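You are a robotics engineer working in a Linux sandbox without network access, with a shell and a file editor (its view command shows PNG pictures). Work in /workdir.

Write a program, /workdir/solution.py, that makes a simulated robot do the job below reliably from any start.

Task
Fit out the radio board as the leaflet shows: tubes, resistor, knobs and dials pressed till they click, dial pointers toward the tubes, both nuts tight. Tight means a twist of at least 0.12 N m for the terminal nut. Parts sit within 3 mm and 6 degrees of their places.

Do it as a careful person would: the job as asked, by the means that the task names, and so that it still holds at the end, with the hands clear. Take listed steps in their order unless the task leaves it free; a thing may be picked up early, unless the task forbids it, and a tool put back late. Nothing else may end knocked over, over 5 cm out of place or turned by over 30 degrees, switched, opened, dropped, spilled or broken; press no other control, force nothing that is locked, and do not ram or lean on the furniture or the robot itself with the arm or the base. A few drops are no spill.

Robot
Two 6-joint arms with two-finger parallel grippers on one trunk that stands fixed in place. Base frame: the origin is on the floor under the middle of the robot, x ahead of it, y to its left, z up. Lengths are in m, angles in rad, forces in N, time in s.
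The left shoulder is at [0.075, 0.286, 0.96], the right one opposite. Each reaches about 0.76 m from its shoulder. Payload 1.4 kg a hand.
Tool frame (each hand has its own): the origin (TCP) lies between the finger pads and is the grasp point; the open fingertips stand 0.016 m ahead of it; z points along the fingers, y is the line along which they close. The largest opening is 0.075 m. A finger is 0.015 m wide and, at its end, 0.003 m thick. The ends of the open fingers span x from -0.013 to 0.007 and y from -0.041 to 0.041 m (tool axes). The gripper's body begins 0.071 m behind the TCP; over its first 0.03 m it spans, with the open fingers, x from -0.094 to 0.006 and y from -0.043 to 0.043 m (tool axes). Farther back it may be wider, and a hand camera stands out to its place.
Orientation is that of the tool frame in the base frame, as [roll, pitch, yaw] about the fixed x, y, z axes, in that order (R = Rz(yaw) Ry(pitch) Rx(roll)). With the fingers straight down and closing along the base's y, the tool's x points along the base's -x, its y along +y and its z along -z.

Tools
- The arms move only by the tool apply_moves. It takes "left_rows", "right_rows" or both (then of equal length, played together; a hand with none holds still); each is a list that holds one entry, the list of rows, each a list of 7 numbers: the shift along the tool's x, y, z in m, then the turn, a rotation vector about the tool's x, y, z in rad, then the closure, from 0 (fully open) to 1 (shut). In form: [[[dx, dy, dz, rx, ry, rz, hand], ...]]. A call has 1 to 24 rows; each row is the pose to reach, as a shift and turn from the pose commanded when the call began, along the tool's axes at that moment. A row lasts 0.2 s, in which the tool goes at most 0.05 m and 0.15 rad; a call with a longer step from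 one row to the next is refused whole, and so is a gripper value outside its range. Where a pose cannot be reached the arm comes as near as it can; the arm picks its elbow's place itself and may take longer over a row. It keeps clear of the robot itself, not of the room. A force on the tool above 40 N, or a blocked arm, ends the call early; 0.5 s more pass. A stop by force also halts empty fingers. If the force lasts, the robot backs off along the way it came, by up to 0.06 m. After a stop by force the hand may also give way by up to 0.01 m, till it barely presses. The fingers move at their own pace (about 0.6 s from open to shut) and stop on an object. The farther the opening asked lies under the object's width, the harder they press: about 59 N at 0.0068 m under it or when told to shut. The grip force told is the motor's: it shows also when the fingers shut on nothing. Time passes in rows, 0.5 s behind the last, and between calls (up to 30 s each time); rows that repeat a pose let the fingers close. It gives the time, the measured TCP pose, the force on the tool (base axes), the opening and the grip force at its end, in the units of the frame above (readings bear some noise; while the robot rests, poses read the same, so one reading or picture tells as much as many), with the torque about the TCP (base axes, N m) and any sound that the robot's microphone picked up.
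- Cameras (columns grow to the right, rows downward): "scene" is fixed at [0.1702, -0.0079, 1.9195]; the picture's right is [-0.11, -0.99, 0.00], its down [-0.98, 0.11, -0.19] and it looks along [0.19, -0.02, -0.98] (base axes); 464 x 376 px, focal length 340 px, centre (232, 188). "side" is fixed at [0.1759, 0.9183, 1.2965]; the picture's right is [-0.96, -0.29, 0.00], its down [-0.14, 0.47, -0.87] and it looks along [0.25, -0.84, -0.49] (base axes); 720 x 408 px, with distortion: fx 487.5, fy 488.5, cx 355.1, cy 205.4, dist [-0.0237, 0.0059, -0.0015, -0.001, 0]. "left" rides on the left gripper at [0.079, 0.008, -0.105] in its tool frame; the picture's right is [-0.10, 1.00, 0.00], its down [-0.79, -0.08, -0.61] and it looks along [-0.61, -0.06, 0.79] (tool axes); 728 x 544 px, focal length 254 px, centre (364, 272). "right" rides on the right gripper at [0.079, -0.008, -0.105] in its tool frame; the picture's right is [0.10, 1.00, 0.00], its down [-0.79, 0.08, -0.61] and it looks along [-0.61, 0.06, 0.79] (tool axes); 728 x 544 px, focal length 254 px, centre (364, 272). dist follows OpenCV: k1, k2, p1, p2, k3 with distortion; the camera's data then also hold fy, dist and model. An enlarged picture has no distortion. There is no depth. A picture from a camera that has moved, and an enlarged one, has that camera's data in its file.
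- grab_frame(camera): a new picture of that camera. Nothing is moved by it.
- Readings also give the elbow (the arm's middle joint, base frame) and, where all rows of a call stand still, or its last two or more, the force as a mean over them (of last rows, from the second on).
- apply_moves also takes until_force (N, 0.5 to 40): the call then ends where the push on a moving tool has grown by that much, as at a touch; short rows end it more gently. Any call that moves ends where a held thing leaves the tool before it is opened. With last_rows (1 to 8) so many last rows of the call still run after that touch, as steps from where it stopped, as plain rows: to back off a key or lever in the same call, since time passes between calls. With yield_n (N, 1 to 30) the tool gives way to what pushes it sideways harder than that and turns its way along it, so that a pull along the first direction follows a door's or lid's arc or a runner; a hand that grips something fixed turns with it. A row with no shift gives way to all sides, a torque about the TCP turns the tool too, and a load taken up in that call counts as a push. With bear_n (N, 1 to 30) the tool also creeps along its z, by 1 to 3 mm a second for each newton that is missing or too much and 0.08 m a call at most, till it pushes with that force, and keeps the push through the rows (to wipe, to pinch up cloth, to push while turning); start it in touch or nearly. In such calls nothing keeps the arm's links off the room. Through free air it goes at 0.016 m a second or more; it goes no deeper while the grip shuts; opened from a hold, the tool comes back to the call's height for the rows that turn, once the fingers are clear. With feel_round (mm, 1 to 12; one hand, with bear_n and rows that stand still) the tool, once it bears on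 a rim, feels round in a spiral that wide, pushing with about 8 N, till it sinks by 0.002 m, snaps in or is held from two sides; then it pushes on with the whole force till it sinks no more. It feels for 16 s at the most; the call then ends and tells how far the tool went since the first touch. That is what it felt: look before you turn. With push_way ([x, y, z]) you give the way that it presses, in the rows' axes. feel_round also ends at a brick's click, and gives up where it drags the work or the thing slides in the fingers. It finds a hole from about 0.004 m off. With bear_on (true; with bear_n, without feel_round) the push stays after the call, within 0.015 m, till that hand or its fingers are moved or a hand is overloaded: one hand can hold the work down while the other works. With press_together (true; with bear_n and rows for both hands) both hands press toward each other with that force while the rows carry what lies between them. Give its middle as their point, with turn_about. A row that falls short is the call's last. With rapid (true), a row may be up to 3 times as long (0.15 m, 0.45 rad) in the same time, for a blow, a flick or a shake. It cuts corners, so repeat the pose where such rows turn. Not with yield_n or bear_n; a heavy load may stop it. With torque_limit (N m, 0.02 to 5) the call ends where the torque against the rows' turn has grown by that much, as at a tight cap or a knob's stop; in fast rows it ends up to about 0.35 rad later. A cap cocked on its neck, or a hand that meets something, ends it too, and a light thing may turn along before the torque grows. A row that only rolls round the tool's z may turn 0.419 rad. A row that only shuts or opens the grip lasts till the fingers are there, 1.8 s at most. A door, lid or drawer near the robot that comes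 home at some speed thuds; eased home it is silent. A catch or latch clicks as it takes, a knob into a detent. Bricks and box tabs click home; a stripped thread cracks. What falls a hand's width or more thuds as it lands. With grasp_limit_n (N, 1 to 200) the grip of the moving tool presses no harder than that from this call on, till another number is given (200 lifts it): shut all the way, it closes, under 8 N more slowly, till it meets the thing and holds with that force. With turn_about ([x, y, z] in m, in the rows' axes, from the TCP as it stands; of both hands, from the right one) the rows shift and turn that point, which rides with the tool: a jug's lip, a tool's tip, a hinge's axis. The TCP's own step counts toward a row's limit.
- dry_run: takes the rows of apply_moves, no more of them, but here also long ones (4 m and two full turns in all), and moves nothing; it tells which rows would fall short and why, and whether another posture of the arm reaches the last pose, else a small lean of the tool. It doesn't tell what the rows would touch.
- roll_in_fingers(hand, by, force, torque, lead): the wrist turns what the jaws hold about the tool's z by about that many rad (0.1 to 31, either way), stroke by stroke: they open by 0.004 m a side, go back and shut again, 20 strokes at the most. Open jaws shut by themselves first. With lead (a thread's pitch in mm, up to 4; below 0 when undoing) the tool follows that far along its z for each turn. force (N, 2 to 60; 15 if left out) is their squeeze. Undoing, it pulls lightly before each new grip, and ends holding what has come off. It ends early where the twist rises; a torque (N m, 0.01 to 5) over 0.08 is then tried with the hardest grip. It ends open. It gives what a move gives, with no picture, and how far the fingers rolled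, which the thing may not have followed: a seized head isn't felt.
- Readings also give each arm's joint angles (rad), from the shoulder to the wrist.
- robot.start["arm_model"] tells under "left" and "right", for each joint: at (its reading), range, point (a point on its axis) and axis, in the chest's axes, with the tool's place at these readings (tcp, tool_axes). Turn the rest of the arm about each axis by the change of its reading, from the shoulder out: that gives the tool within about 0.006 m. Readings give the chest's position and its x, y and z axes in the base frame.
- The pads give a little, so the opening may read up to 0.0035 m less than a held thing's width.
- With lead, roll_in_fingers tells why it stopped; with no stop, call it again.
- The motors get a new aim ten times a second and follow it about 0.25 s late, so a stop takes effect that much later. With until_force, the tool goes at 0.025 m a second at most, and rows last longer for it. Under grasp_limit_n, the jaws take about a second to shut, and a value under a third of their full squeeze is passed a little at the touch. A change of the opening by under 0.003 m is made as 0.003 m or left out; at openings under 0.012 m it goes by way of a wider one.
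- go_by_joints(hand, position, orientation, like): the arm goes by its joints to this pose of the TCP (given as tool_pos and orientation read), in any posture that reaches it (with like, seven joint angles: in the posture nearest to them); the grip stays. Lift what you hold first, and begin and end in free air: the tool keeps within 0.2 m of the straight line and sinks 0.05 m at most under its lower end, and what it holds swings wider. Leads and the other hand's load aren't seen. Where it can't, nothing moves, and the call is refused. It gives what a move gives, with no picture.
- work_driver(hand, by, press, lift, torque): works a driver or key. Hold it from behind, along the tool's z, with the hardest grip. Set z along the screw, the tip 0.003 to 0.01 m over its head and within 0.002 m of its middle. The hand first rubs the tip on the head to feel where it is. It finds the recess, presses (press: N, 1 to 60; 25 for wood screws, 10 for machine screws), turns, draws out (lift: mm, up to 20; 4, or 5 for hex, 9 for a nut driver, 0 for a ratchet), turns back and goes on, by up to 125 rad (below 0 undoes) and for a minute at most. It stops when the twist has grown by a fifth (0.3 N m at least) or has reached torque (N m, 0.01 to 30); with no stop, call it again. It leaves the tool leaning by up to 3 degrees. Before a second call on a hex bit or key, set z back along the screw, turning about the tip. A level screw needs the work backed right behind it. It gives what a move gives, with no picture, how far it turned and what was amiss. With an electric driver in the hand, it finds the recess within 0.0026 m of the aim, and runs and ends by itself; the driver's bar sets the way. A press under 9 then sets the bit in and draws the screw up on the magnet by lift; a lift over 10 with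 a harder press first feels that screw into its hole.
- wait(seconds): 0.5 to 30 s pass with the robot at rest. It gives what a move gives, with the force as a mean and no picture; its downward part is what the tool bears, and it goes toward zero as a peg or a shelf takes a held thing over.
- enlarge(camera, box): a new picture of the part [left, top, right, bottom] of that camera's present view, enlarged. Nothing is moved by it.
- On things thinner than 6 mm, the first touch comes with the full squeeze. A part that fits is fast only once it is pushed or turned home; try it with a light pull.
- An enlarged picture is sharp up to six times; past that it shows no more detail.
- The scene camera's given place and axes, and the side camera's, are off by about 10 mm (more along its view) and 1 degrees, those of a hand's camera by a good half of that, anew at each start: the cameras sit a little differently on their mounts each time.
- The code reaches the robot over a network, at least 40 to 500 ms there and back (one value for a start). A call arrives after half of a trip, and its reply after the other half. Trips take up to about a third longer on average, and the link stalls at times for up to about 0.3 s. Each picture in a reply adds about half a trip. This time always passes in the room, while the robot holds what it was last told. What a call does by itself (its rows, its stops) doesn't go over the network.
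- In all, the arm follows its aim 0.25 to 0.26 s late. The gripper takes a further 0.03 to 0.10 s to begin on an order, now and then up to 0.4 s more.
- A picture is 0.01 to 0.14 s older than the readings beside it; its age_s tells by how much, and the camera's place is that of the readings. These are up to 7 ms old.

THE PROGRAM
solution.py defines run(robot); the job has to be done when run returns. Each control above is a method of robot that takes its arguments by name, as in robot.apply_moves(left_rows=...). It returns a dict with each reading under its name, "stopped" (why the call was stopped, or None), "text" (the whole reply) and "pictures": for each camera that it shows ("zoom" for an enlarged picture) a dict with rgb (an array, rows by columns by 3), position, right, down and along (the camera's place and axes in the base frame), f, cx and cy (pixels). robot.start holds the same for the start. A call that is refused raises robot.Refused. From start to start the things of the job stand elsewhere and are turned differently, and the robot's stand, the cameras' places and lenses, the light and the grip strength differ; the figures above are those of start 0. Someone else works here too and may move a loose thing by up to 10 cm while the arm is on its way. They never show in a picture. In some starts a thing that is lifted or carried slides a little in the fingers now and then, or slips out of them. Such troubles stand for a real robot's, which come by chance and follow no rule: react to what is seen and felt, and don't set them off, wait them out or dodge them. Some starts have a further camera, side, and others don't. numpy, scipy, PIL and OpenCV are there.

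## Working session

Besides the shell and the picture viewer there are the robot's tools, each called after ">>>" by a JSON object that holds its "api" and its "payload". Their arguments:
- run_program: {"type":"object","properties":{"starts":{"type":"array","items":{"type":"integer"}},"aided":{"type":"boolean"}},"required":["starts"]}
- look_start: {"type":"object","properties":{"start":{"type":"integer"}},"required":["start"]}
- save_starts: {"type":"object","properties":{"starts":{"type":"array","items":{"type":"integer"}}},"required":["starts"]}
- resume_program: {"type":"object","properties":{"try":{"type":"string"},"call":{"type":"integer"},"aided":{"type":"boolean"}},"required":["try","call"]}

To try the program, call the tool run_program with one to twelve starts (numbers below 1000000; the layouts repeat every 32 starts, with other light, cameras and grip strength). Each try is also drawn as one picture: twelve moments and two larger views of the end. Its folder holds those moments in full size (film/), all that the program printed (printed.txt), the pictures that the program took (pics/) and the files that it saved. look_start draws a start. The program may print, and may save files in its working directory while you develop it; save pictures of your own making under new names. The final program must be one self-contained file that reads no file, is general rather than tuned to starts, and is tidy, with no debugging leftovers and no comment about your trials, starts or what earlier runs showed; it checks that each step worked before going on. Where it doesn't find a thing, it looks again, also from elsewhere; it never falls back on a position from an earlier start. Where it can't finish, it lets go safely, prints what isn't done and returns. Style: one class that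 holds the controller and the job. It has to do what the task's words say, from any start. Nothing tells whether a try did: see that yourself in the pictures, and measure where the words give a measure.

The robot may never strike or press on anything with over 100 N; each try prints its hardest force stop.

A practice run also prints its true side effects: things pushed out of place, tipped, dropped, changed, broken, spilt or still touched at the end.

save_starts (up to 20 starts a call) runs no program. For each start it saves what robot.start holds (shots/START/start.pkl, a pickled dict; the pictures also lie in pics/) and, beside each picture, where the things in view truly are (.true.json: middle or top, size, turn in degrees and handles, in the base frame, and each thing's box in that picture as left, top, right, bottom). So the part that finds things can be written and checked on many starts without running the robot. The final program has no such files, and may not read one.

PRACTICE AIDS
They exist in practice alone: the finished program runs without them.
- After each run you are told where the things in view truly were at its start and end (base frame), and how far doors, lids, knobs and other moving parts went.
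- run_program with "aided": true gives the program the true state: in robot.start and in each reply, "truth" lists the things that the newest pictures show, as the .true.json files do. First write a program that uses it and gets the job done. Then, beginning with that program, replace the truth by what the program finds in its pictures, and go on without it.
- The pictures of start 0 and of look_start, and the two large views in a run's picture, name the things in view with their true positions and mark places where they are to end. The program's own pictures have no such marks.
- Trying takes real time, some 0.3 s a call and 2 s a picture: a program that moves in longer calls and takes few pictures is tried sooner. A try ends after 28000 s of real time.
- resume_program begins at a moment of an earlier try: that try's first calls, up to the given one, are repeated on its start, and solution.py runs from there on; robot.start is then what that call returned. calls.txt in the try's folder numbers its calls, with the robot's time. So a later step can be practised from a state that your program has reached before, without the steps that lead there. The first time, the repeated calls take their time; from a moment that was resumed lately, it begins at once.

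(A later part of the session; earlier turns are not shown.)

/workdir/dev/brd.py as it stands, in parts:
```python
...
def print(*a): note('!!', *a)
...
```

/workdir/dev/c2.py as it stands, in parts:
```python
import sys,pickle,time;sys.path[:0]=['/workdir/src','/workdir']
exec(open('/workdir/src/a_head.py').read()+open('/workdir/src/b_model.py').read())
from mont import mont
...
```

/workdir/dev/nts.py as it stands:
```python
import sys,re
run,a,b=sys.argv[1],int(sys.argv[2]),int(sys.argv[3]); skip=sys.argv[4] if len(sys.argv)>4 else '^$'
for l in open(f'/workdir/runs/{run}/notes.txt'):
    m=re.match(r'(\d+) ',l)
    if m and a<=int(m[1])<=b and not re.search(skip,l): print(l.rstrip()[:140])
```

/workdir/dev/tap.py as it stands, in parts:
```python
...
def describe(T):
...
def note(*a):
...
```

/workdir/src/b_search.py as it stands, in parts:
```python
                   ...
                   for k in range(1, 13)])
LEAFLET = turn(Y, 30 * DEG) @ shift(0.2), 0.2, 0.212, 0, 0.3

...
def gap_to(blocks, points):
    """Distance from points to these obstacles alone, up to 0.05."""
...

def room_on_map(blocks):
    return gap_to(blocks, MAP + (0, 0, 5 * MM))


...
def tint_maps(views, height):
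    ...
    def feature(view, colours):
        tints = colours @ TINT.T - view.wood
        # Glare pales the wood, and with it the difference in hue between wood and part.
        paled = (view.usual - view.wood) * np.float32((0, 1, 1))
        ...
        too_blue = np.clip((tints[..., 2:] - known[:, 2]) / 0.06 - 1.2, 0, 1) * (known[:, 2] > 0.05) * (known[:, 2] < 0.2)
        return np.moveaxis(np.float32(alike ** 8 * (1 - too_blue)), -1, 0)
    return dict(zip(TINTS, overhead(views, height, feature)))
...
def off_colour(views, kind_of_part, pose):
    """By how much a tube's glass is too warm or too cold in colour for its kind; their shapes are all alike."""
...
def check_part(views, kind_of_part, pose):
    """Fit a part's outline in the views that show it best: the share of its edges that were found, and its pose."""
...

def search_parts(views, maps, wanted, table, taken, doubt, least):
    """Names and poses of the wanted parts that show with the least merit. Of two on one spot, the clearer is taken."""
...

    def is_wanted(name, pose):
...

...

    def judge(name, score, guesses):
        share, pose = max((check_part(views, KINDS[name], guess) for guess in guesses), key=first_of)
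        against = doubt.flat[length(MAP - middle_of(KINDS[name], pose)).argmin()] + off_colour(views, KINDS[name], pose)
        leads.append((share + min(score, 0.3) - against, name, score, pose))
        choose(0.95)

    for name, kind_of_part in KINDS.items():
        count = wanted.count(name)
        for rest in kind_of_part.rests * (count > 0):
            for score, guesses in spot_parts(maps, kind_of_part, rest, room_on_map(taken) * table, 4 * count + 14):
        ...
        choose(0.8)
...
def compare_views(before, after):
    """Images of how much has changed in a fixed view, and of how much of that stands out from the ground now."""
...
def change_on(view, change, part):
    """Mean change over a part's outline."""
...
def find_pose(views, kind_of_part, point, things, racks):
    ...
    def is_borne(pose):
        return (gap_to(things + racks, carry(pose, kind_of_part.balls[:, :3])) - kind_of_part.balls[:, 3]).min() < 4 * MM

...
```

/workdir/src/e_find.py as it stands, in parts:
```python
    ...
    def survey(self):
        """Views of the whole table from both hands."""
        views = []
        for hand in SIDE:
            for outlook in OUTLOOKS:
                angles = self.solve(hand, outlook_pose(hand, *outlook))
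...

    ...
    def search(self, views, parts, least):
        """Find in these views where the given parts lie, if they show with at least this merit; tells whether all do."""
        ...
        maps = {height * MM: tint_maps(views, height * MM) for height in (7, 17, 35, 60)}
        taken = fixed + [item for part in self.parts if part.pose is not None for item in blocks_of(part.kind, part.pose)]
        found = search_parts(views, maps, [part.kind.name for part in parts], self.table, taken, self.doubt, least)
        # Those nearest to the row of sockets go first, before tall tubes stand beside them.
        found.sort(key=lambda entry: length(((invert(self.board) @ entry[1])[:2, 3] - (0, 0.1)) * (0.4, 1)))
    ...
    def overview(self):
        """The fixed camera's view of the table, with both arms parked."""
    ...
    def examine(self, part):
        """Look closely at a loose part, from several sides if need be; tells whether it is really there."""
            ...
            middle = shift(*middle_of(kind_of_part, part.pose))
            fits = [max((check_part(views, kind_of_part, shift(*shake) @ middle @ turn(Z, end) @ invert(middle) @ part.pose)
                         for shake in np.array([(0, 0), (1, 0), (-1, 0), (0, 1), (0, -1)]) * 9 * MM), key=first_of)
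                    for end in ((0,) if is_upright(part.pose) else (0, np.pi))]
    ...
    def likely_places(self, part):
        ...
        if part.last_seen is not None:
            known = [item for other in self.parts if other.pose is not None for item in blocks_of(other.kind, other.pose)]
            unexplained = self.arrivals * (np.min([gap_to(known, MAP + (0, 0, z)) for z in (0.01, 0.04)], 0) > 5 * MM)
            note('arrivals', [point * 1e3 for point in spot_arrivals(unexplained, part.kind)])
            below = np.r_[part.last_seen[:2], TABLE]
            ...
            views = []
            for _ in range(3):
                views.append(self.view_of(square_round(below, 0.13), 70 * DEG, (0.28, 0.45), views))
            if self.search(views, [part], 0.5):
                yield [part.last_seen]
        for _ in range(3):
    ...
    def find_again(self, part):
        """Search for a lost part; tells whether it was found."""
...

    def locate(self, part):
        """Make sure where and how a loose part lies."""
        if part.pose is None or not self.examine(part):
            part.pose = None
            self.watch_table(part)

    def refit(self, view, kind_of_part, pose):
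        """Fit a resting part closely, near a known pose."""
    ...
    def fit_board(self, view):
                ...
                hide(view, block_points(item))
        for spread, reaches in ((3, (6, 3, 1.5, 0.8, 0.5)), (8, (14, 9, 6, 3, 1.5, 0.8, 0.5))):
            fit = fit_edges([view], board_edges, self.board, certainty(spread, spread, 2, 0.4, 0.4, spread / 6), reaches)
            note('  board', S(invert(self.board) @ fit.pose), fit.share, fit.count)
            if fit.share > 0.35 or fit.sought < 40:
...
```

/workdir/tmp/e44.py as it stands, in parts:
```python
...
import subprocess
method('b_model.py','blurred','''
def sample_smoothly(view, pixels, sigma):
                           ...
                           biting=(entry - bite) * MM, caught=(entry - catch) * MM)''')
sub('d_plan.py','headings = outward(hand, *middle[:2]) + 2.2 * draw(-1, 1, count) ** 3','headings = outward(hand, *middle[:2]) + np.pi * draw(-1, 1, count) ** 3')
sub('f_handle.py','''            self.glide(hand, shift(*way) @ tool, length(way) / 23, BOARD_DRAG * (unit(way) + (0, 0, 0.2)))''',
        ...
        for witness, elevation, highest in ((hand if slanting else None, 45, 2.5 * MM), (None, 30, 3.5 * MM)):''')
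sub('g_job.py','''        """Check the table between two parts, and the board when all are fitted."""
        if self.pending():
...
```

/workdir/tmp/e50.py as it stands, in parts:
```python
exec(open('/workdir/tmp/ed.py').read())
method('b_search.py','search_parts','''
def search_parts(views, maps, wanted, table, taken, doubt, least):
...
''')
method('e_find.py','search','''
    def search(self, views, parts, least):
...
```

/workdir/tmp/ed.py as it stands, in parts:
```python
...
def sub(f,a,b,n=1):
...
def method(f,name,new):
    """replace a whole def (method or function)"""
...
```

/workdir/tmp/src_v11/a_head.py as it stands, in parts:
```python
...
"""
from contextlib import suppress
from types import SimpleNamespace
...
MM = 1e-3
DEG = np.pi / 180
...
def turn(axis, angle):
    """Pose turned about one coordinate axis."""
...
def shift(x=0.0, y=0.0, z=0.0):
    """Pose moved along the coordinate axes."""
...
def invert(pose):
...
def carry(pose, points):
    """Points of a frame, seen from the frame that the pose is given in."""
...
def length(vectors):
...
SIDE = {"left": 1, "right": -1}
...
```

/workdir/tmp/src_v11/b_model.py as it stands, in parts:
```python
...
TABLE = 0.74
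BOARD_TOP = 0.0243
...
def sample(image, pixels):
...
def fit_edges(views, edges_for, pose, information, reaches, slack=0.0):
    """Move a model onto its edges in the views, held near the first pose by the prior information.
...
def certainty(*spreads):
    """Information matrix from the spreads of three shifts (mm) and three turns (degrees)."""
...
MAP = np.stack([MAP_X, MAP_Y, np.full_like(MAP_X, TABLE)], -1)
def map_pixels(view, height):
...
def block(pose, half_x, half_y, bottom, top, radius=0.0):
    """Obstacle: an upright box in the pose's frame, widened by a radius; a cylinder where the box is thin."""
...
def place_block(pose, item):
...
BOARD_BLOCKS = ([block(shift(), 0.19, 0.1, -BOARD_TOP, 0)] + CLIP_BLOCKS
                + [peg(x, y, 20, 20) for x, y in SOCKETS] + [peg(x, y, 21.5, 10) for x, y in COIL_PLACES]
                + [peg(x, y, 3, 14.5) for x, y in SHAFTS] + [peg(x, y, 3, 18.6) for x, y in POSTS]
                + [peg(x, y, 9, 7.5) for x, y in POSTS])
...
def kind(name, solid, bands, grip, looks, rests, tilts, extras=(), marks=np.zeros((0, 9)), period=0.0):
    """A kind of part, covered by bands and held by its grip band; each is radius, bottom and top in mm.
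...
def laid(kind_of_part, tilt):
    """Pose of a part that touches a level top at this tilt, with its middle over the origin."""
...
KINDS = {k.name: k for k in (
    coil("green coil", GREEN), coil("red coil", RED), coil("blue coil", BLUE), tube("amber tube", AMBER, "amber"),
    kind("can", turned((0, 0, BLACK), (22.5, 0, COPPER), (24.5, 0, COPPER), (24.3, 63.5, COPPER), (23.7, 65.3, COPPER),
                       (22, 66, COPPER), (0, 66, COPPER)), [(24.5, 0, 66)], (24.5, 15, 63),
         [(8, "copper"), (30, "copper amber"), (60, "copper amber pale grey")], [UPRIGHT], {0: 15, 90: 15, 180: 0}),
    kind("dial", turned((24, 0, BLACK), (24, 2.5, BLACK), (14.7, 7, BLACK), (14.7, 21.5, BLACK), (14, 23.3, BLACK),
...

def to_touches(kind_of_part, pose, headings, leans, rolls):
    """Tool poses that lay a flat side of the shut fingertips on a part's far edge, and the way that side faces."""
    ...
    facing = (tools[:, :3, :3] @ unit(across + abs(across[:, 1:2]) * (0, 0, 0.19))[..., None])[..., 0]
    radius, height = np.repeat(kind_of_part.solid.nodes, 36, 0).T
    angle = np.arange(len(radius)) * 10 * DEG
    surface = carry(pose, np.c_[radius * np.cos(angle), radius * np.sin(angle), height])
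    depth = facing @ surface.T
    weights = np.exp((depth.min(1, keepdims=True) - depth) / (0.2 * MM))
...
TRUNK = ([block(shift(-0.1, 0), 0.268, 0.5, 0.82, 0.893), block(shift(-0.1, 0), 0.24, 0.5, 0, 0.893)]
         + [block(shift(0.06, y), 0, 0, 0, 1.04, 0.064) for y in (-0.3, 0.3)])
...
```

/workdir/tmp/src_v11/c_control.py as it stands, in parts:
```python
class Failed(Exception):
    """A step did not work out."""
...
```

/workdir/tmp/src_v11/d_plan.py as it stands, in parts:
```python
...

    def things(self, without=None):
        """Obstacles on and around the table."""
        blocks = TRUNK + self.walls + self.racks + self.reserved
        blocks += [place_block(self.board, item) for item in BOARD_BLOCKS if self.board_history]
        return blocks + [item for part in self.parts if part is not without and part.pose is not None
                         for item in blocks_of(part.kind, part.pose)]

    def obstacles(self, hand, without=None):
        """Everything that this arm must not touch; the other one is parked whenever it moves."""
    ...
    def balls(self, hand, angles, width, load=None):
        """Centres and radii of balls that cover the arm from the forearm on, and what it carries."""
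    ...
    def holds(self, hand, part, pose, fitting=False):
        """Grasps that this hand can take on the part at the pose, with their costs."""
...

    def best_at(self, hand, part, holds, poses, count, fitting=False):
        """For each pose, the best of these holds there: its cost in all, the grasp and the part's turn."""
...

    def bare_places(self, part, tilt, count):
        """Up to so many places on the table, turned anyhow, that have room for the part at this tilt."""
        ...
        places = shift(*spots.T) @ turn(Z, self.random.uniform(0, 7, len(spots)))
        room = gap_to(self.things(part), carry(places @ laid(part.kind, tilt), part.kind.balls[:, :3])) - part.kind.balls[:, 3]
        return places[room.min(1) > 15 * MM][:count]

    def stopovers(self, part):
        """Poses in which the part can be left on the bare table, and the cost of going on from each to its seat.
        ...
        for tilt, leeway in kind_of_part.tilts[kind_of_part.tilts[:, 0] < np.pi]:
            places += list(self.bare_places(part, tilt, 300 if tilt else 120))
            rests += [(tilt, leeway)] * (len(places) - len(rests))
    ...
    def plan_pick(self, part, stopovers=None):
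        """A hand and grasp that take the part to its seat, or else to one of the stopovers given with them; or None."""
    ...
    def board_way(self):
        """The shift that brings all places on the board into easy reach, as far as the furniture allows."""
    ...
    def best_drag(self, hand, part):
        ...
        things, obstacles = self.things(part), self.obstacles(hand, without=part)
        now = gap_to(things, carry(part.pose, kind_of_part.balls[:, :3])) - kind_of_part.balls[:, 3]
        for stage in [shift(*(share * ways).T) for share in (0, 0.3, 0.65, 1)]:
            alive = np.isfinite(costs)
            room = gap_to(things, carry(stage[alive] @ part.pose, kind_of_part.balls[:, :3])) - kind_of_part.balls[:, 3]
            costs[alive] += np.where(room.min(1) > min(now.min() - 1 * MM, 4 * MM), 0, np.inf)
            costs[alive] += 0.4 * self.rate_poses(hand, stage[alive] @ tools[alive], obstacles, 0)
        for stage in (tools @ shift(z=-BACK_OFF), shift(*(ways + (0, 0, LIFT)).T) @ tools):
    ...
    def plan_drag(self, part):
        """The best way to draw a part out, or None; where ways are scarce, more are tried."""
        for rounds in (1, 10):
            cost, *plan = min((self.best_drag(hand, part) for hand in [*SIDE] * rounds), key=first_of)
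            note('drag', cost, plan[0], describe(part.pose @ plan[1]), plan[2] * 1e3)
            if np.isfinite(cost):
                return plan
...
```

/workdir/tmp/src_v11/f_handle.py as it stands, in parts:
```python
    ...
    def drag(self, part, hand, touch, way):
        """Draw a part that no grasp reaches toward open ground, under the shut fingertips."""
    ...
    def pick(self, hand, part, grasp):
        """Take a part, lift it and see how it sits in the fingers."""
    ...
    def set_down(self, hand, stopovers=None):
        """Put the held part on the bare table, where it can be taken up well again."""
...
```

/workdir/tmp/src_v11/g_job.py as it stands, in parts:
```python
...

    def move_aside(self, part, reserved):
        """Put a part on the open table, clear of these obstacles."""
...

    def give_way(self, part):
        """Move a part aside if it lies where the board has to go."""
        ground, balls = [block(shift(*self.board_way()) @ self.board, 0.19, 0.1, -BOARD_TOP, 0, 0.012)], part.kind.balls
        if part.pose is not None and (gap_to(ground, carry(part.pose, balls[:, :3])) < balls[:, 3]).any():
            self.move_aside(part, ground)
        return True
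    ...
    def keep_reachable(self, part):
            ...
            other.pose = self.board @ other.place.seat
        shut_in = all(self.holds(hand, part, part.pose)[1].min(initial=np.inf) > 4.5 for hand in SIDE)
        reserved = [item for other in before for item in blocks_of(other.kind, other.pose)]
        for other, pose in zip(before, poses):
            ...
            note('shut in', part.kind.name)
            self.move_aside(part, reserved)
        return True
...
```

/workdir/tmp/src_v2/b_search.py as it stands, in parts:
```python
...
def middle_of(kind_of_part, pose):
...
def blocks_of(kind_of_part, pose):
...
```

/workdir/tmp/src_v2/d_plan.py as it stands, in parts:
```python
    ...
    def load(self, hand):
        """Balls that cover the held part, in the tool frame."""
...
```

View /workdir/tmp/m.png

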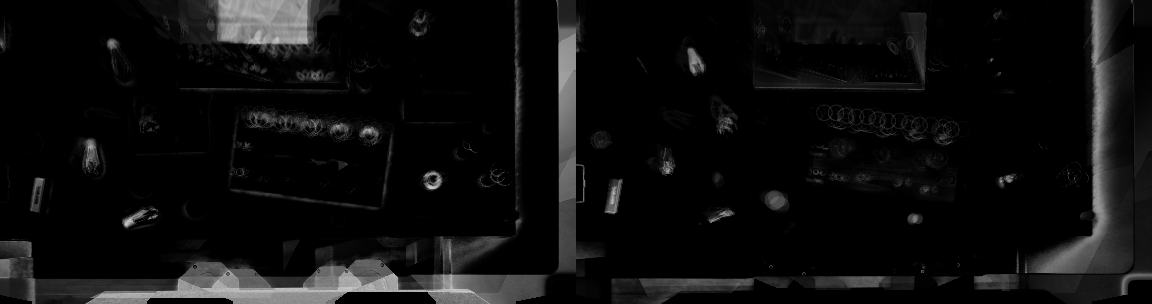

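```bash
cd /workdir && pkill -f dev/sv.py; mkdir -p tmp/sv_a && mv tmp/sv/*.pkl tmp/sv_a/ && cat > tmp/e51.py <<'E'
exec(open('/workdir/tmp/ed.py').read())
sub('b_search.py','''        return np.moveaxis(np.float32(alike ** 8 * (1 - too_blue)), -1, 0)''',
'''        black = np.clip(-tints[..., :1] / 0.08 - 2.3, 0, 1) * (known[:, 0] == known[:, 0].min())
        return np.moveaxis(np.float32(np.maximum(alike ** 8 * (1 - too_blue), black)), -1, 0)''')
sub('b_search.py','def search_parts(views, maps, wanted, table, taken, doubt, least):','def search_parts(views, maps, wanted, table, taken, racks, doubt, least):')
sub('b_search.py','''        against = doubt.flat[length(MAP - middle_of(KINDS[name], pose)).argmin()] + off_colour(views, KINDS[name], pose)
''','''        middle = middle_of(KINDS[name], pose)
        # A hole in a rack looks much like a low, round part.
        against = (doubt.flat[length(MAP - middle).argmin()] + off_colour(views, KINDS[name], pose)
                   + 0.3 * (gap_to(racks, middle) < 0))
''')
sub('e_find.py','''        taken = fixed + [item for part in self.parts if part.pose is not None for item in blocks_of(part.kind, part.pose)]
        found = search_parts(views, maps, [part.kind.name for part in parts], self.table, taken, self.doubt, least)
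''','''        for part in parts:
            part.pose = None
        found = search_parts(views, maps, [part.kind.name for part in parts], self.table, fixed + self.part_blocks(),
                             self.racks, self.doubt, least)
''')
sub('d_plan.py','''    def things(self, without=None):
        """Obstacles on and around the table."""
        blocks = TRUNK + self.walls + self.racks + self.reserved
        blocks += [place_block(self.board, item) for item in BOARD_BLOCKS if self.board_history]
        return blocks + [item for part in self.parts if part is not without and part.pose is not None
                         for item in blocks_of(part.kind, part.pose)]
''','''    def part_blocks(self, without=None):
        return [item for part in self.parts if part is not without and part.pose is not None
                for item in blocks_of(part.kind, part.pose)]

    def things(self, without=None):
        """Obstacles on and around the table."""
        board = [place_block(self.board, item) for item in BOARD_BLOCKS if self.board_history]
        return TRUNK + self.walls + self.racks + self.reserved + board + self.part_blocks(without)
''')
E
python tmp/e51.py; export OMP_NUM_THREADS=1
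(python dev/sv.py 040_start187 040_start190 040_start182 040_start188 039_start52 039_start55 039_start56 034_start128 034_start134 034_start137 034_start138 034_start139 033_start97 033_start98 033_start101 033_start103 > tmp/sv1.log 2>&1 &)
(python dev/sv.py 040_start181 034_start131 040_start189 040_start191 039_start57 039_start58 034_start140 034_start141 034_start142 034_start144 034_start146 034_start147 033_start100 033_start111 033_start104 033_start113 > tmp/sv2.log 2>&1 &)
sleep 45; cat tmp/sv?.log; python tmp/sv_rep.py; cat dev/s1.py | sed -n '/class Sim/,/def sim(/p'
```

```text
start187 | 27 | 17
class Sim(RadioBuilder):
    def angles(s,h): return s.arms[h].target if hasattr(s,'arms') and h in s.arms else PARKED
    def play(s,h,path,force=FREE):
        a=s.arms[h]; path=np.array(path); assert not np.isnan(path).any(); a.target=path[-1]
        s.reply=dict(s.reply); s.reply[h+'_width']=a.width; s.reply[h+'_gripper_force']=0; s.reply[h+'_wrist_force']=0
    def ease_in(s,h,pose,on): s.arms[h].target=s.line(h,pose,pose)[-1]; s.line(h,pose,on)
    def grip(s,h,w):
        s.arms[h].width=w; r=w or jaws(s.cur.kind,0); s.reply[h+'_width']=r; return r
    def look(s,h,points=None,box=None): return SimpleNamespace(hand=h,angles=s.arms[h].target,pose=s.camera(h))
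    def hide_hand(s,v): return v
    def locate(s,p):
        if p.pose is None:
            T=s.left; t=np.arccos(T[2,2].clip(-1,1)); t=max(x for x in p.kind.tilts[:,0] if x<t+1e-3); pl=shift(*mid(p.kind,T)[:2],TABLE)@turn(Z,np.arctan2(T[1,2],T[0,2]))
            p.pose=pl@laid(p.kind,t)@turn(Z,1.0)
        s.cur=p; v=s.view_of(corners_of(p.kind,p.pose,.02),(24 if p.kind.extras else 55)*DEG,(.16,.4),[]); r=v.pose[:3,3]-mid(p.kind,p.pose); note('view',v.hand,length(r),np.arcsin(unit(r)[2])/DEG)
    def watch_table(s,p=None):
        if p: p.pose=s.left if getattr(s,'keep',None) is None else s.keep
    def inspect(s): s.keep=s.cur.pose
    def overview(s): pass
    def refit(s,v,k,pose): return SimpleNamespace(pose=pose,share=1)
    def see_held(s,h,around=None): s.reply[h+'_width']=jaws(s.arms[h].held.kind,0)
    def measure(s,h,seat):
        T=invert(s.board)@s.tool(h)@invert(s.arms[h].grasp); return shift(z=-min((T-seat)[2,3],.02))@T if s.leaning else T
    leaning=False
    def leave(s,h,p): s.left=p.pose; super().leave(h,p)
    def see_pins(s,h):
        q=s.posture_to_show(h); s.travel(h,q); note('show',q)
    def bear(s,h,f,steps=3): s.leaning=f[2]<0
    def press(s,h): return True
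    def see_seated(s,p,h=None,e=0): return shift(),p.pose
    def tighten(s,part):
        h,G=s.plan_strokes(part); part.pose=s.board@part.place.seat; s.grip(h,jaws(part.kind,.004)); s.travel(h,s.solve(h,shift(z=LIFT)@part.pose@G[len(G)//2])); part.pose=shift(z=-THREAD)@part.pose; s.arms[h].target=s.solve(h,shift(z=LIFT)@part.pose@G[-3]); len(G)<14 and print('   strokes',h,len(G),describe(part.pose@G[len(G)//2]))
    def drag(s,p,*k): a=mid(p.kind,p.pose); super().drag(p,*k); print('   drag',p.kind.name,a[:2],'->',mid(p.kind,p.pose)[:2],[n for n in NOTES if n.startswith('drag')][-1])
    def set_down(s,h,st=None): p=s.arms[h].held; a=mid(p.kind,s.tool(h)@invert(s.arms[h].grasp)); super().set_down(h,st); print('   down',p.kind.name,h,a[:2],'->',mid(p.kind,s.left)[:2],[n for n in NOTES if n.startswith('down')][-1])
def sim(i):
```

```bash
cd /workdir && cat > tmp/e52.py <<'E'
exec(open('/workdir/tmp/ed.py').read())
sub('b_model.py','''def to_touches(kind_of_part, pose, headings, leans, rolls):''','''def surface_of(kind_of_part, pose):
    radius, height = np.repeat(kind_of_part.solid.nodes, 36, 0).T
    angle = np.arange(len(radius)) * 10 * DEG
    return carry(pose, np.c_[radius * np.cos(angle), radius * np.sin(angle), height])


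def to_touches(kind_of_part, pose, headings, leans, rolls):''')
sub('b_model.py','''    radius, height = np.repeat(kind_of_part.solid.nodes, 36, 0).T
    angle = np.arange(len(radius)) * 10 * DEG
    surface = carry(pose, np.c_[radius * np.cos(angle), radius * np.sin(angle), height])
    depth''','''    surface = surface_of(kind_of_part, pose)
    depth''')
method('g_job.py','fetch','''
    def fetch(self, part, shunned=None, may_clear=True):
        """Pick a part up, freeing it first if need be; gives the hand and the stopovers, if it needs one.

        With obstacles to shun, it is picked up only to be put down away from them.
        """
        for attempt in range(6):
            self.locate(part)
            plan = self.plan_pick(part, shunned and self.stopovers(part, shunned))
            if plan:
                hand, grasp, stopovers = plan
                note('grasp', hand, describe(part.pose @ grasp))
                self.pick(hand, part, grasp)
                return hand, stopovers
            plan = self.plan_drag(part)
            hindrance = may_clear and (attempt or not plan) and self.hindrance_to(part, or_drag=not plan)
            if hindrance:
                around = block(shift(*middle_of(part.kind, part.pose)), 0, 0, -0.1, 0.1, 0.16)
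                self.set_down(*self.fetch(hindrance, [around], may_clear=False))
                self.scene = self.overview()
            elif plan:
                self.drag(part, *plan)
            else:
                break
        raise Failed("no grasp reaches it")
''')
s=open('/workdir/src/g_job.py').read()
a=s.index('    def move_aside('); b=s.index('    def give_way(')
s=s[:a]+s[b:]
s=s.replace('self.move_aside(part, ground)','self.set_down(*self.fetch(part, ground))').replace('self.move_aside(part, reserved)','self.set_down(*self.fetch(part, reserved))')
s=s.replace('''        shut_in = all(self.holds(hand, part, part.pose)[1].min(initial=np.inf) > 4.5 for hand in SIDE)
''','''        shut_in = not self.is_graspable(part)
''')
open('/workdir/src/g_job.py','w').write(s)
sub('d_plan.py','''    def best_at(self''','''    def is_graspable(self, part):
        return any(self.holds(hand, part, part.pose)[1].min(initial=np.inf) < 4.5 for hand in SIDE)

    def hindrance_to(self, part, or_drag):
        """The loose neighbour, if any, that keeps the hands from grasping a part or, if asked, from dragging it."""
        middle, hindrance = middle_of(part.kind, part.pose), None
        loose = sorted(((length(middle_of(other.kind, other.pose) - middle), other, other.pose) for other in self.parts
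                        if other is not part and other.pose is not None and not other.seated), key=first_of)
        for distance, other, _ in loose:
            if distance < 0.2 and not hindrance:
                other.pose = None
                hindrance = other if self.is_graspable(part) or (or_drag and self.plan_drag(part)) else None
        for _, other, pose in loose:
            other.pose = pose
        note('hindrance', hindrance and hindrance.kind.name)
        return hindrance

    def best_at(self''')
sub('d_plan.py','def bare_places(self, part, tilt, count):','def bare_places(self, part, tilt, count, shunned=()):')
sub('d_plan.py','''        room = gap_to(self.things(part), carry(places @ laid(part.kind, tilt), part.kind.balls[:, :3])) - part.kind.balls[:, 3]
        return places[room.min(1) > 15 * MM][:count]''','''        return places[room_round(part.kind, places @ laid(part.kind, tilt), [*self.things(part), *shunned]) > 15 * MM][:count]''')
sub('d_plan.py','def stopovers(self, part):','def stopovers(self, part, shunned=()):')
sub('d_plan.py','self.bare_places(part, tilt, 300 if tilt else 120)','self.bare_places(part, tilt, 300 if tilt else 120, shunned)')
sub('b_search.py','''def room_on_map(blocks):''','''def room_round(kind_of_part, poses, blocks):
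    """Gap between a part at these poses and the nearest obstacle."""
    return (gap_to(blocks, carry(poses, kind_of_part.balls[:, :3])) - kind_of_part.balls[:, 3]).min(-1)


def room_on_map(blocks):''')
sub('b_search.py','''        return (gap_to(things + racks, carry(pose, kind_of_part.balls[:, :3])) - kind_of_part.balls[:, 3]).min() < 4 * MM''',
'''        return room_round(kind_of_part, pose, things + racks) < 4 * MM''')
sub('d_plan.py','''        now = gap_to(things, carry(part.pose, kind_of_part.balls[:, :3])) - kind_of_part.balls[:, 3]
''','''        needed = min(room_round(kind_of_part, part.pose, things) - 1 * MM, 4 * MM)
''')
sub('d_plan.py','''            room = gap_to(things, carry(stage[alive] @ part.pose, kind_of_part.balls[:, :3])) - kind_of_part.balls[:, 3]
            costs[alive] += np.where(room.min(1) > min(now.min() - 1 * MM, 4 * MM), 0, np.inf)
''','''            costs[alive] += np.where(room_round(kind_of_part, stage[alive] @ part.pose, things) > needed, 0, np.inf)
''')
sub('g_job.py','''        ground, balls = [block(shift(*self.board_way()) @ self.board, 0.19, 0.1, -BOARD_TOP, 0, 0.012)], part.kind.balls
        if part.pose is not None and (gap_to(ground, carry(part.pose, balls[:, :3])) < balls[:, 3]).any():
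''','''        ground = [block(shift(*self.board_way()) @ self.board, 0.19, 0.1, -BOARD_TOP, 0, 0.012)]
        if part.pose is not None and room_round(part.kind, part.pose, ground) < 0:
''')
sub('d_plan.py','''        """The best way to draw a part out, or None; where ways are scarce, more are tried."""
''','''        """The best way to draw a part out, or None; where ways are scarce, more are tried."""
        # A part that seems to reach into the wall shows that the wall stands farther off.
        sunk = min(gap_to(self.walls[:1], surface_of(part.kind, part.pose)).min(), 0)
        self.walls[0] = place_block(shift(y=sunk), self.walls[0])
''')
sub('e_find.py','''            known = [item for other in self.parts if other.pose is not None for item in blocks_of(other.kind, other.pose)]
            unexplained = self.arrivals * (np.min([gap_to(known, MAP + (0, 0, z)) for z in (0.01, 0.04)], 0) > 5 * MM)
''','''            room = np.min([gap_to(self.part_blocks(), MAP + (0, 0, z)) for z in (0.01, 0.04)], 0)
            unexplained = self.arrivals * (room > 5 * MM)
''')
sub('e_find.py','''        for _ in range(3):
            if self.search(self.survey(), [part], 0.3):
                yield [part.last_seen]
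''','''        for _ in range(2):
            views = self.survey()
            for _ in range(3):
                if self.search(views, [part], 0.3):
                    yield [part.last_seen]
''')
method('e_find.py','watch_table','''
    def verify(self, parts):
        """Forget the poses of those of these parts that a close look does not bear out."""
        for part in parts:
            if part.pose is not None and not self.examine(part):
                part.pose = None

    def watch_table(self, needed=None):
        """Take a new overview and search for all loose parts that have left their places; one may be needed now."""
        before, self.scene = self.scene, self.overview()
        change, fresh = compare_views(before, self.scene)
        self.arrivals = sample(fresh, map_pixels(self.scene, TABLE + 0.02)) * self.table
        loose = [part for part in self.parts if not part.seated and part.last_seen is not None and part is not needed]
        self.verify([part for part in loose if part.pose is not None and change_on(self.scene, change, part) > 0.008])
        note('watch', [part.kind.name for part in loose if part.pose is None])
        if needed and not self.find_again(needed):
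            # It may lie where another part is wrongly taken to be.
            self.verify(loose)
            raise Failed("it is not to be found")
        for part in loose:
            if part.pose is None and not self.find_again(part):
                part.last_seen = None
''')
method('e_find.py','locate','''
    def locate(self, part):
        """Make sure where and how a loose part lies."""
        self.verify([part])
        if part.pose is None:
            self.watch_table(part)
''')
E
python tmp/e52.py; grep -n "reserved\|move_aside\|make_room" src/*.py; cat tmp/sv?.log; python tmp/sv_rep.py
```

```text
src/c_control.py:28:        self.walls, self.racks, self.reserved = [], [], []
src/d_plan.py:11:        return TRUNK + self.walls + self.racks + self.reserved + board + self.part_blocks(without)
src/e_find.py:134:        views, self.reserved = [], [block(shift(*point[:2], TABLE), 0, 0, 0, 0.045, 0.16)]
src/e_find.py:138:        self.reserved = []
src/g_job.py:139:        reserved = [item for other in before for item in blocks_of(other.kind, other.pose)]
src/g_job.py:144:            self.set_down(*self.fetch(part, reserved))
start181 | 21 | 17 | knob 0.64 | amber tube 0.51
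start187 | 27 | 17
start190 | 30 | 17
```

```bash
cd /workdir && cat > tmp/e53.py <<'E'
exec(open('/workdir/tmp/ed.py').read())
sub('a_head.py','from contextlib import suppress','from contextlib import contextmanager, suppress')
sub('d_plan.py','def bare_places(self, part, tilt, count, shunned=()):','def bare_places(self, part, tilt, count):')
sub('d_plan.py','[*self.things(part), *shunned])','self.things(part))')
sub('d_plan.py','def stopovers(self, part, shunned=()):','def stopovers(self, part):')
sub('d_plan.py','self.bare_places(part, tilt, 300 if tilt else 120, shunned)','self.bare_places(part, tilt, 300 if tilt else 120)')
sub('d_plan.py','''    def obstacles(self, hand, without=None):''','''    @contextmanager
    def reserving(self, blocks):
        """Count these blocks among the obstacles for a while."""
        self.reserved = list(blocks)
        try:
            yield
        finally:
            self.reserved = []

    def obstacles(self, hand, without=None):''')
sub('e_find.py','''        views, self.reserved = [], [block(shift(*point[:2], TABLE), 0, 0, 0, 0.045, 0.16)]
        with suppress(Failed):
''','''        views = []
        with self.reserving([block(shift(*point[:2], TABLE), 0, 0, 0, 0.045, 0.16)]), suppress(Failed):
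''')
sub('e_find.py','''        self.reserved = []
''','')
sub('g_job.py','def fetch(self, part, shunned=None, may_clear=True):','def fetch(self, part, shunned=(), may_clear=True):')
sub('g_job.py','''            plan = self.plan_pick(part, shunned and self.stopovers(part, shunned))
''','''            with self.reserving(shunned):
                stopovers = self.stopovers(part) if shunned else None
            plan = self.plan_pick(part, stopovers)
''')
E
python tmp/e53.py; OMP_NUM_THREADS=1 timeout 400 python dev/s2.py 040_start190; cat tmp/sv?.log; python tmp/sv_rep.py
```

```text
START 040_start190 [ 0.42  0.03 -1.58]
   down can left [0.68 0.37] -> [0.4  0.48] down 0.00 lean 41 to 86 cam 41 tilt -0 0.00
   down silvered tube left [0.78 0.34] -> [0.39 0.27] down 0.00 lean 34 to -81 cam -34 tilt 0 0.00
   down amber tube left [0.61 0.22] -> [0.34 0.42] down 86.00 lean 15 to -32 cam 15 tilt 3 0.00
   down dial right [ 0.67 -0.24] -> [ 0.43 -0.25] down 0.00 lean 36 to -13 cam 36 tilt 0 0.00
   drag dial [ 0.57 -0.46] -> [ 0.51 -0.41] drag 7.54 right lean 66 to -47 cam 0 tilt -66 [-63.0 50.1 0.0]
   time 63
start131 | 3 | 17
_start52 | 20 | 17
start181 | 21 | 17 | knob 0.64 | amber tube 0.51
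start182 | 22 | 17
start187 | 27 | 17
start188 | 28 | 17
start189 | 29 | 17
start190 | 30 | 17
```

```bash
cd /workdir && python dev/nts.py 040_start191 66 230 'sight|  board|  held|  see|align|destination|gripped|arrivals|probe|press|detour|found|plan l:.0 99.00. r:.0' | cut -c1-100 | head -40; python dev/nts.py 040_start182 1071 1125 'arrivals' | cut -c1-120 | head -40; python dev/nts.py 040_start181 1507 1615 'arrivals|  see' | cut -c1-120 | tail -32
```

```text
71 board way [0.0 0.0 0.0] [374.8 4.4 -77.3]
71 shut in resistor
73 examine right (0.83 0.83) 1.00 [1.9 -1.2 -0.1] 1.00
73 drag 6.57 right lean 39 to 175 cam 0 tilt 39 [73.9 -52.3 0.0]
86 examine right (0.17 0.09) 1.00 [-2.0 21.5 0.0] 0.98
88 watch ()
95 identify [232.5 -132.5 740.0] 0.76 ([224.7 -139.8 744.0] 90.07)
95 drag 5.39 right lean 33 to 164 cam 0 tilt 33 [56.5 -53.5 0.0]
111 examine right (0.23 0.28) 1.00 [-19.4 22.6 0.0] 0.98
113 watch ()
120 identify [250.0 -155.0 740.0] 0.79 ([248.3 -162.5 744.0] 89.92)
120 drag 5.43 right lean 29 to 86 cam 29 tilt 0 [13.8 -61.9 0.0]
134 examine right (0.89 0.89) 1.00 [15.0 7.4 -0.0] 1.00
134 drag 3.83 right lean 36 to 174 cam 0 tilt 36 [49.4 -14.4 0.0]
147 examine right (0.46 0.42) 1.00 [-17.8 2.4 -0.0] 1.00
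149 examine right (0.93 0.93) 1.00 [-4.0 5.2 -0.0] 0.94
149 drag 1.99 right lean 32 to -165 cam 0 tilt 32 [73.0 -18.7 0.0]
160 !! resistor: no grasp reaches it
164 examine right (0.85) 1.00 [0.3 -1.8 0.4] 1.00
167 examine right (0.86) 1.28 [0.5 -0.7 0.4] 1.00
170 examine left (0.85) 1.91 [-0.5 0.1 0.3] 1.00
170 watch ()
173 examine right (0.38 0.60) 1.00 [-5.2 4.7 -0.0] -0.77
175 examine right (0.88 0.89) 1.00 [-0.4 6.3 0.0] 1.00
175 shut in resistor
177 examine right (0.86 0.87) 1.00 [0.4 -1.1 0.1] 1.00
177 drag -0.47 right lean 36 to 107 cam 0 tilt 36 [24.3 -45.9 0.0]
190 examine right (0.71 0.71) 1.00 [-13.8 0.9 -0.0] 0.93
190 plan l:(0 99.00) r:(342 1.70) direct (inf)
190 grasp right lean 4 to 15 cam 2 tilt -3
207 down 90.00 lean 3 to -70 cam 2 tilt -2 0.00
207 cpu 71.61
211 examine right (0.86 0.86) 1.00 [3.6 -8.1 0.0] 1.00
211 watch ()
211 == 0 (silvered tube) t 402.80
214 examine left (0.60 0.36) 1.00 [2.6 2.9 0.0] 0.99
216 examine left (0.70 0.41) 1.00 [0.2 -2.6 -0.3] 1.00
216 plan l:(2148 0.09) r:(0 99.00) direct (3.59 left)
216 grasp left lean 21 to -79 cam 14 tilt -16
1071 watch ()
1071 == 13 (knob) t 1854.90
1073 examine right (0.99) 1.00 [-0.5 0.2 0.1] 1.00
1073 plan l:(0 99.00) r:(2215 0.79) direct (1.62 right)
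1073 grasp right lean 41 to -10 cam 41 tilt -0
1076   see 0.96 45.00 [-0.5 1.3 -0.2] [0.0 0.0 0.0]
1078   see 0.91 15.00 [-0.2 0.2 -1.5] [0.0 0.6 0.0]
1080   see 0.91 0.00 [0.9 -0.7 -1.3] [0.0 -0.2 0.0]
1081 gripped 23.90
1083   held [0.6 0.5 0.6 -0.1 0.1 0.0] (0.89 0.89) 0 knob
1083 destination 0.45
1083 insert lean 42 to 75 cam 42 tilt 0
1087   held [0.2 0.6 0.7 0.0 -0.0 0.0] (0.76 0.75) 0 knob
1087   board [3.2 2.0 1.2 -0.2 0.1 -0.1] 0.52 50.06
1087  align [-3.6 -2.5 -3.6] [-0.5 0.3 0.0]
1089   held [0.2 0.6 0.7 -0.1 0.0 0.0] (0.78 0.79) 0 knob
1089   board [2.9 1.7 1.0 -0.2 0.1 -0.1] 0.56 53.64
1089  align [0.0 0.5 0.7] [0.2 -0.5 0.0]
1092   held [15.5 -2.1 17.1 0.4 2.9 -0.0] (0.59 0.80) 0 knob
1092   board [1.5 2.0 0.7 -0.1 0.2 0.0] 0.32 22.71
1092   board [3.2 2.2 0.3 -0.0 0.1 -0.0] 0.32 23.16
1092 !! knob: the board does not show where it was
1095 sight left (0.48 391.27)
1096 destination 7.52
1098   held [0.9 -0.1 1.4 -0.0 -0.0 -0.0] (0.52 0.55) 0 knob
1103 down 29.57 lean 15 to -24 cam 15 tilt -0 0.00
1106   board [-0.7 -0.4 -0.7 -0.3 -0.1 -0.0] 0.77 58.08
1106 seated [-0.2 -0.1 1.6 -0.2 0.4 0.6] 0.82
1109   board [1.8 -0.8 2.2 0.2 0.2 0.0] 0.62 87.83
1109 seated [1.6 -0.5 -2.5 0.3 0.7 -0.0] 0.77
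1112   board [-1.7 0.5 0.0 -0.2 -0.1 -0.3] 0.71 61.43
1112 seated [-0.3 -1.0 -2.1 0.7 -0.6 0.0] 0.83
1114 watch ()
1120 identify [505.0 -417.5 740.0] 0.87 ([503.2 -414.7 751.1] 0.05)
1122 examine right (0.98) 1.00 [-0.3 -0.6 0.1] 1.00
1122 plan l:(0 99.00) r:(2275 0.69) direct (1.64 right)
1122 grasp right lean 38 to -41 cam 38 tilt 0
1125   see 0.92 45.00 [-0.7 1.4 -0.5] [0.0 0.0 0.0]
1587  align [4.9 -4.2 -1.6] [-0.4 -0.5 -0.0]
1589   held [0.7 -0.5 -0.7 0.6 -0.2 0.0] (0.79 0.80) 0 amber tube
1589   board [-2.4 4.9 -3.8 0.1 -0.1 0.5] 0.53 173.13
1589  align [0.5 1.3 1.6] [0.0 0.0 -0.0]
1591   held [0.7 -0.5 -0.7 0.7 -0.2 0.0] (0.81 0.81) 0 amber tube
1591   board [-2.7 4.4 -3.9 -0.0 -0.1 0.5] 0.49 159.81
1591  align [1.9 1.3 0.4] [-0.3 0.0 0.0]
1593   held [0.8 -0.5 -0.8 0.6 -0.2 0.0] (0.79 0.80) 0 amber tube
1593   board [-3.0 -1.2 -2.1 0.5 -0.2 0.1] 0.21 69.00
1593   board [-2.4 6.1 -3.5 0.1 -0.0 0.2] 0.61 203.24
1593  align [-0.5 -1.6 -0.9] [-0.1 0.4 0.0]
1595   held [0.6 -0.5 -0.7 0.6 -0.1 0.0] (0.79 0.80) 0 amber tube
1595   board [-3.3 -1.9 -1.9 0.2 -0.0 0.0] 0.20 68.64
1595   board [-2.4 5.9 -3.4 0.1 -0.1 0.3] 0.60 204.33
1595  align [-1.3 -0.9 0.9] [0.5 0.0 -0.0]
1597   held [0.8 -0.5 -0.8 0.7 -0.2 0.0] (0.79 0.81) 0 amber tube
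1597   board [-1.0 2.1 -0.9 0.4 -0.2 -0.4] 0.19 67.20
1597   board [-2.5 6.0 -3.5 0.1 -0.0 0.3] 0.60 198.59
1597  align [1.2 -0.1 -0.5] [-0.4 -0.0 -0.0]
1600   held [0.6 -0.6 -0.7 0.6 -0.1 0.0] (0.81 0.82) 0 amber tube
1600   board [-2.7 5.4 2.6 -0.8 -0.3 0.6] 0.23 87.55
1600   board [-3.3 6.9 -4.7 0.3 -0.1 0.1] 0.62 225.72
1600  probe [0.4 -0.3 12.6] (2.90 -2.30 3.40) 4
1602   held [0.6 -0.9 -0.7 0.3 -0.2 0.0] (0.73 0.75) 0 amber tube
1602   board [-0.3 2.3 0.6 -0.4 -0.5 -0.2] 0.25 99.35
1602   board [-0.2 2.3 0.8 -0.5 -0.5 -0.2] 0.25 99.42
1602 !! amber tube: the board does not show where it was
1606 sight right (0.60 499.97)
1607 destination 0.45
1609   held [1.0 -0.8 -0.7 0.2 -0.4 0.0] (0.79 0.80) 0 amber tube
1614 down 0.00 lean 61 to -32 cam 61 tilt -0 0.00
1615 !! CAP
```

```bash
cd /workdir && sleep 200; cat tmp/sv?.log; python tmp/sv_rep.py
```

```text
Traceback (most recent call last):
  File "/workdir/dev/sv.py", line 16, in <module>
    t0=time.time(); D,b,views=survey_of(run); NOTES.clear(); LEADS.clear(); b.search(views,b.parts,.4)
                              ~~~~~~~~~^^^^^
  File "/workdir/dev/sv.py", line 7, in survey_of
    D=loadlog(run); f=sorted(glob.glob(f'/workdir/runs/{run}/ck_*.pkl'),key=lambda f:int(f.split('_')[-1][:-4]))[0]
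                      ~~~~~~~~~~~~~~~~~~~~~~~~~~~~~~~~~~~~~~~~~~~~~~~~~~~~~~~~~~~~~~~~~~~~~~~~~~~~~~~~~~~~~~~~~~^^^
IndexError: list index out of range
start101 | 5 | 17
start103 | 7 | 16
_start97 | 1 | 17
_start98 | 2 | 17
start128 | 0 | 17
start131 | 3 | 17
start134 | 6 | 17
start137 | 9 | 17
start138 | 10 | 17
start139 | 11 | 17 | resistor 0.76
start140 | 12 | 17 | resistor 0.66
_start52 | 20 | 17
_start55 | 23 | 17
_start56 | 24 | 17
_start57 | 25 | 17
_start58 | 26 | 17
start181 | 21 | 17 | knob 0.64 | amber tube 0.51
start182 | 22 | 17
start187 | 27 | 17
start188 | 28 | 17
start189 | 29 | 17
start190 | 30 | 17
start191 | 31 | 17
```

```bash
cd /workdir && sed -i 's/; f=sorted(glob.glob(f.\/workdir\/runs\/{run}\/ck_.*$//' dev/sv.py && export OMP_NUM_THREADS=1 && (python dev/sv.py 034_start141 034_start142 034_start144 034_start146 034_start147 > tmp/sv1.log 2>&1 &) ; (python dev/sv.py 033_start100 033_start111 033_start104 033_start113 033_start99 > tmp/sv2.log 2>&1 &) ; grep found runs/033_start103/notes.txt | head -10; cat > tmp/y2.py <<'E'
exec(open('/workdir/dev/lib2.py').read())
S=pickle.load(open(f'tmp/sv/{sys.argv[1]}.pkl','rb')); leads,ch,w,tk=S['leads']; print(w)
for l in S['notes']:
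    if 'chosen' in l: print(l)
for m,n,s,p in sorted(leads,key=first_of,reverse=True):
    if n in w and m>.3: print(n,round(m,2),round(s,2),(middle_of(KINDS[n],p)*1e3).round())
E
python tmp/y2.py 033_start103 | head -40
```

```text
67 found green coil ([382.0 -435.9 768.1])
67 found red coil ([577.5 -291.7 768.1])
67 found blue coil ([547.2 -219.9 768.2])
67 found amber tube ([199.8 33.2 758.0])
67 found can ([328.2 215.6 772.7] [416.5 440.6 772.6])
67 found dial ([702.4 -347.1 752.0] [232.1 -95.7 751.8])
67 found silvered tube ([545.2 169.8 758.1] [323.0 289.8 757.9] [309.2 386.6 758.0] [199.9 354.4 758.0])
67 found knob ([381.2 -368.4 749.8] [254.7 -492.2 749.8])
67 found nut ([667.3 -514.3 746.5] [232.4 -253.2 746.5])
67 found resistor ([402.7 -281.9 745.0])
['amber tube']
chosen green coil 1.14 [382.2 -436.2 768.0]
chosen red coil 1.16 [577.9 -291.8 768.0]
chosen blue coil 1.17 [547.5 -219.9 768.1]
chosen can 1.15 [416.5 440.6 772.6]
chosen can 1.03 [328.1 215.6 772.7]
chosen dial 1.23 [702.4 -347.1 752.0]
chosen dial 1.14 [232.1 -95.7 751.8]
chosen silvered tube 1.07 [309.1 386.6 758.0]
chosen silvered tube 1.02 [199.8 354.4 758.0]
chosen silvered tube 0.98 [545.2 169.8 758.1]
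chosen silvered tube 0.93 [323.0 289.8 757.9]
chosen knob 1.30 [381.2 -368.4 749.8]
chosen knob 1.29 [254.7 -492.2 749.8]
chosen nut 1.10 [667.3 -514.2 746.5]
chosen nut 1.03 [232.3 -253.2 746.5]
chosen resistor 1.13 [402.7 -282.0 745.0]
amber tube 0.65 0.18 [ 700. -327.  758.]
amber tube 0.58 0.14 [410. 430. 790.]
amber tube 0.58 0.15 [409. 434. 785.]
amber tube 0.56 0.17 [ 717. -359.  758.]
amber tube 0.55 0.18 [ 719. -344.  758.]
amber tube 0.55 0.15 [410. 430. 785.]
amber tube 0.55 0.18 [ 711. -366.  758.]
amber tube 0.54 0.17 [ 715. -362.  758.]
amber tube 0.53 0.18 [ 707. -347.  785.]
amber tube 0.53 0.18 [ 707. -347.  785.]
amber tube 0.53 0.18 [ 702. -346.  790.]
amber tube 0.52 0.14 [407. 427. 790.]
amber tube 0.51 0.18 [ 715. -322.  758.]
amber tube 0.51 0.18 [ 700. -329.  758.]
amber tube 0.51 0.17 [ 685. -311.  758.]
amber tube 0.51 0.17 [ 685. -311.  758.]
amber tube 0.48 0.18 [ 702. -348.  790.]
amber tube 0.48 0.18 [ 686. -379.  758.]
amber tube 0.47 0.03 [407. 432. 790.]
amber tube 0.45 0.04 [412. 432. 785.]
amber tube 0.45 0.03 [412. 430. 790.]
amber tube 0.45 0.18 [ 664. -362.  758.]
amber tube 0.45 0.18 [ 664. -362.  758.]
```

```bash
cd /workdir && cat > tmp/e54.py <<'E'
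exec(open('/workdir/tmp/ed.py').read())
sub('b_search.py','''    for name, kind_of_part in KINDS.items():
        count = wanted.count(name)
''','''    # Once the clear finds are out of the way, a second round turns up fainter ones.
    for name, kind_of_part in list(KINDS.items()) * (2 if len(wanted) > 1 else 1):
        count = wanted.count(name)
''')
sub('e_find.py','''        for spread, reaches in ((3, (6, 3, 1.5, 0.8, 0.5)), (8, (14, 9, 6, 3, 1.5, 0.8, 0.5))):
            fit = fit_edges([view], board_edges, self.board, certainty(spread, spread, 2, 0.4, 0.4, spread / 6), reaches)
''','''        for guess, spread, reaches in [(shift(), 3, ())] + [(shake, 8, (14, 9)) for shake in SHAKES]:
            fit = fit_edges([view], board_edges, self.board @ guess, certainty(spread, spread, 2, 0.4, 0.4, spread / 6),
                            reaches + (6, 3, 1.5, 0.8, 0.5))
''')
sub('e_find.py','''(check_part(views, kind_of_part, shift(*shake) @ middle @ turn(Z, end) @ invert(middle) @ part.pose)
                         for shake in np.array([(0, 0), (1, 0), (-1, 0), (0, 1), (0, -1)]) * 9 * MM), key=first_of)''',
'''(check_part(views, kind_of_part, shake @ middle @ turn(Z, end) @ invert(middle) @ part.pose)
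                         for shake in SHAKES), key=first_of)''')
sub('b_search.py','''LEAFLET = ''','''SHAKES = shift(*np.array([(0, 1, -1, 0, 0), (0, 0, 0, 1, -1)]) * 8 * MM)
LEAFLET = ''')
E
python tmp/e54.py; OMP_NUM_THREADS=1 python dev/sv.py 033_start103; python tmp/y2.py 033_start103 | head -24 | grep -v -E 'coil|can|dial|knob|nut'; grep -n "sought < 40" -B6 -A10 src/e_find.py
```

```text
['amber tube']
chosen silvered tube 1.07 [309.1 386.6 758.0]
chosen silvered tube 1.02 [199.8 354.4 758.0]
chosen silvered tube 0.98 [545.2 169.8 758.1]
chosen silvered tube 0.93 [323.0 289.8 757.9]
chosen resistor 1.13 [402.7 -282.0 745.0]
chosen amber tube 0.77 [199.8 33.3 757.7]
amber tube 0.77 0.11 [200.  33. 758.]
amber tube 0.76 0.11 [200.  33. 758.]
amber tube 0.65 0.18 [ 700. -327.  758.]
amber tube 0.58 0.14 [410. 430. 790.]
amber tube 0.58 0.15 [409. 434. 785.]
amber tube 0.56 0.17 [ 717. -359.  758.]
208-            for item in [] if pose is None else blocks_of(part.kind, pose):
209-                hide(view, block_points(item))
210-        for guess, spread, reaches in [(shift(), 3, ())] + [(shake, 8, (14, 9)) for shake in SHAKES]:
211-            fit = fit_edges([view], board_edges, self.board @ guess, certainty(spread, spread, 2, 0.4, 0.4, spread / 6),
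212-                            reaches + (6, 3, 1.5, 0.8, 0.5))
213-            note('  board', S(invert(self.board) @ fit.pose), fit.share, fit.count)
214:            if fit.share > 0.35 or fit.sought < 40:
215-                view.clear = clear
216-                if fit.share <= 0.35:
217-                    return self.board
218-                if length((fit.pose - self.board)[:2, 3]) > 7 * MM:
219-                    self.move_board(fit.pose)
220-                return fit.pose
221-        self.board_lost = True
222-        raise Failed("the board does not show where it was")
223-
224-    def see_held(self, hand, around=None):
```

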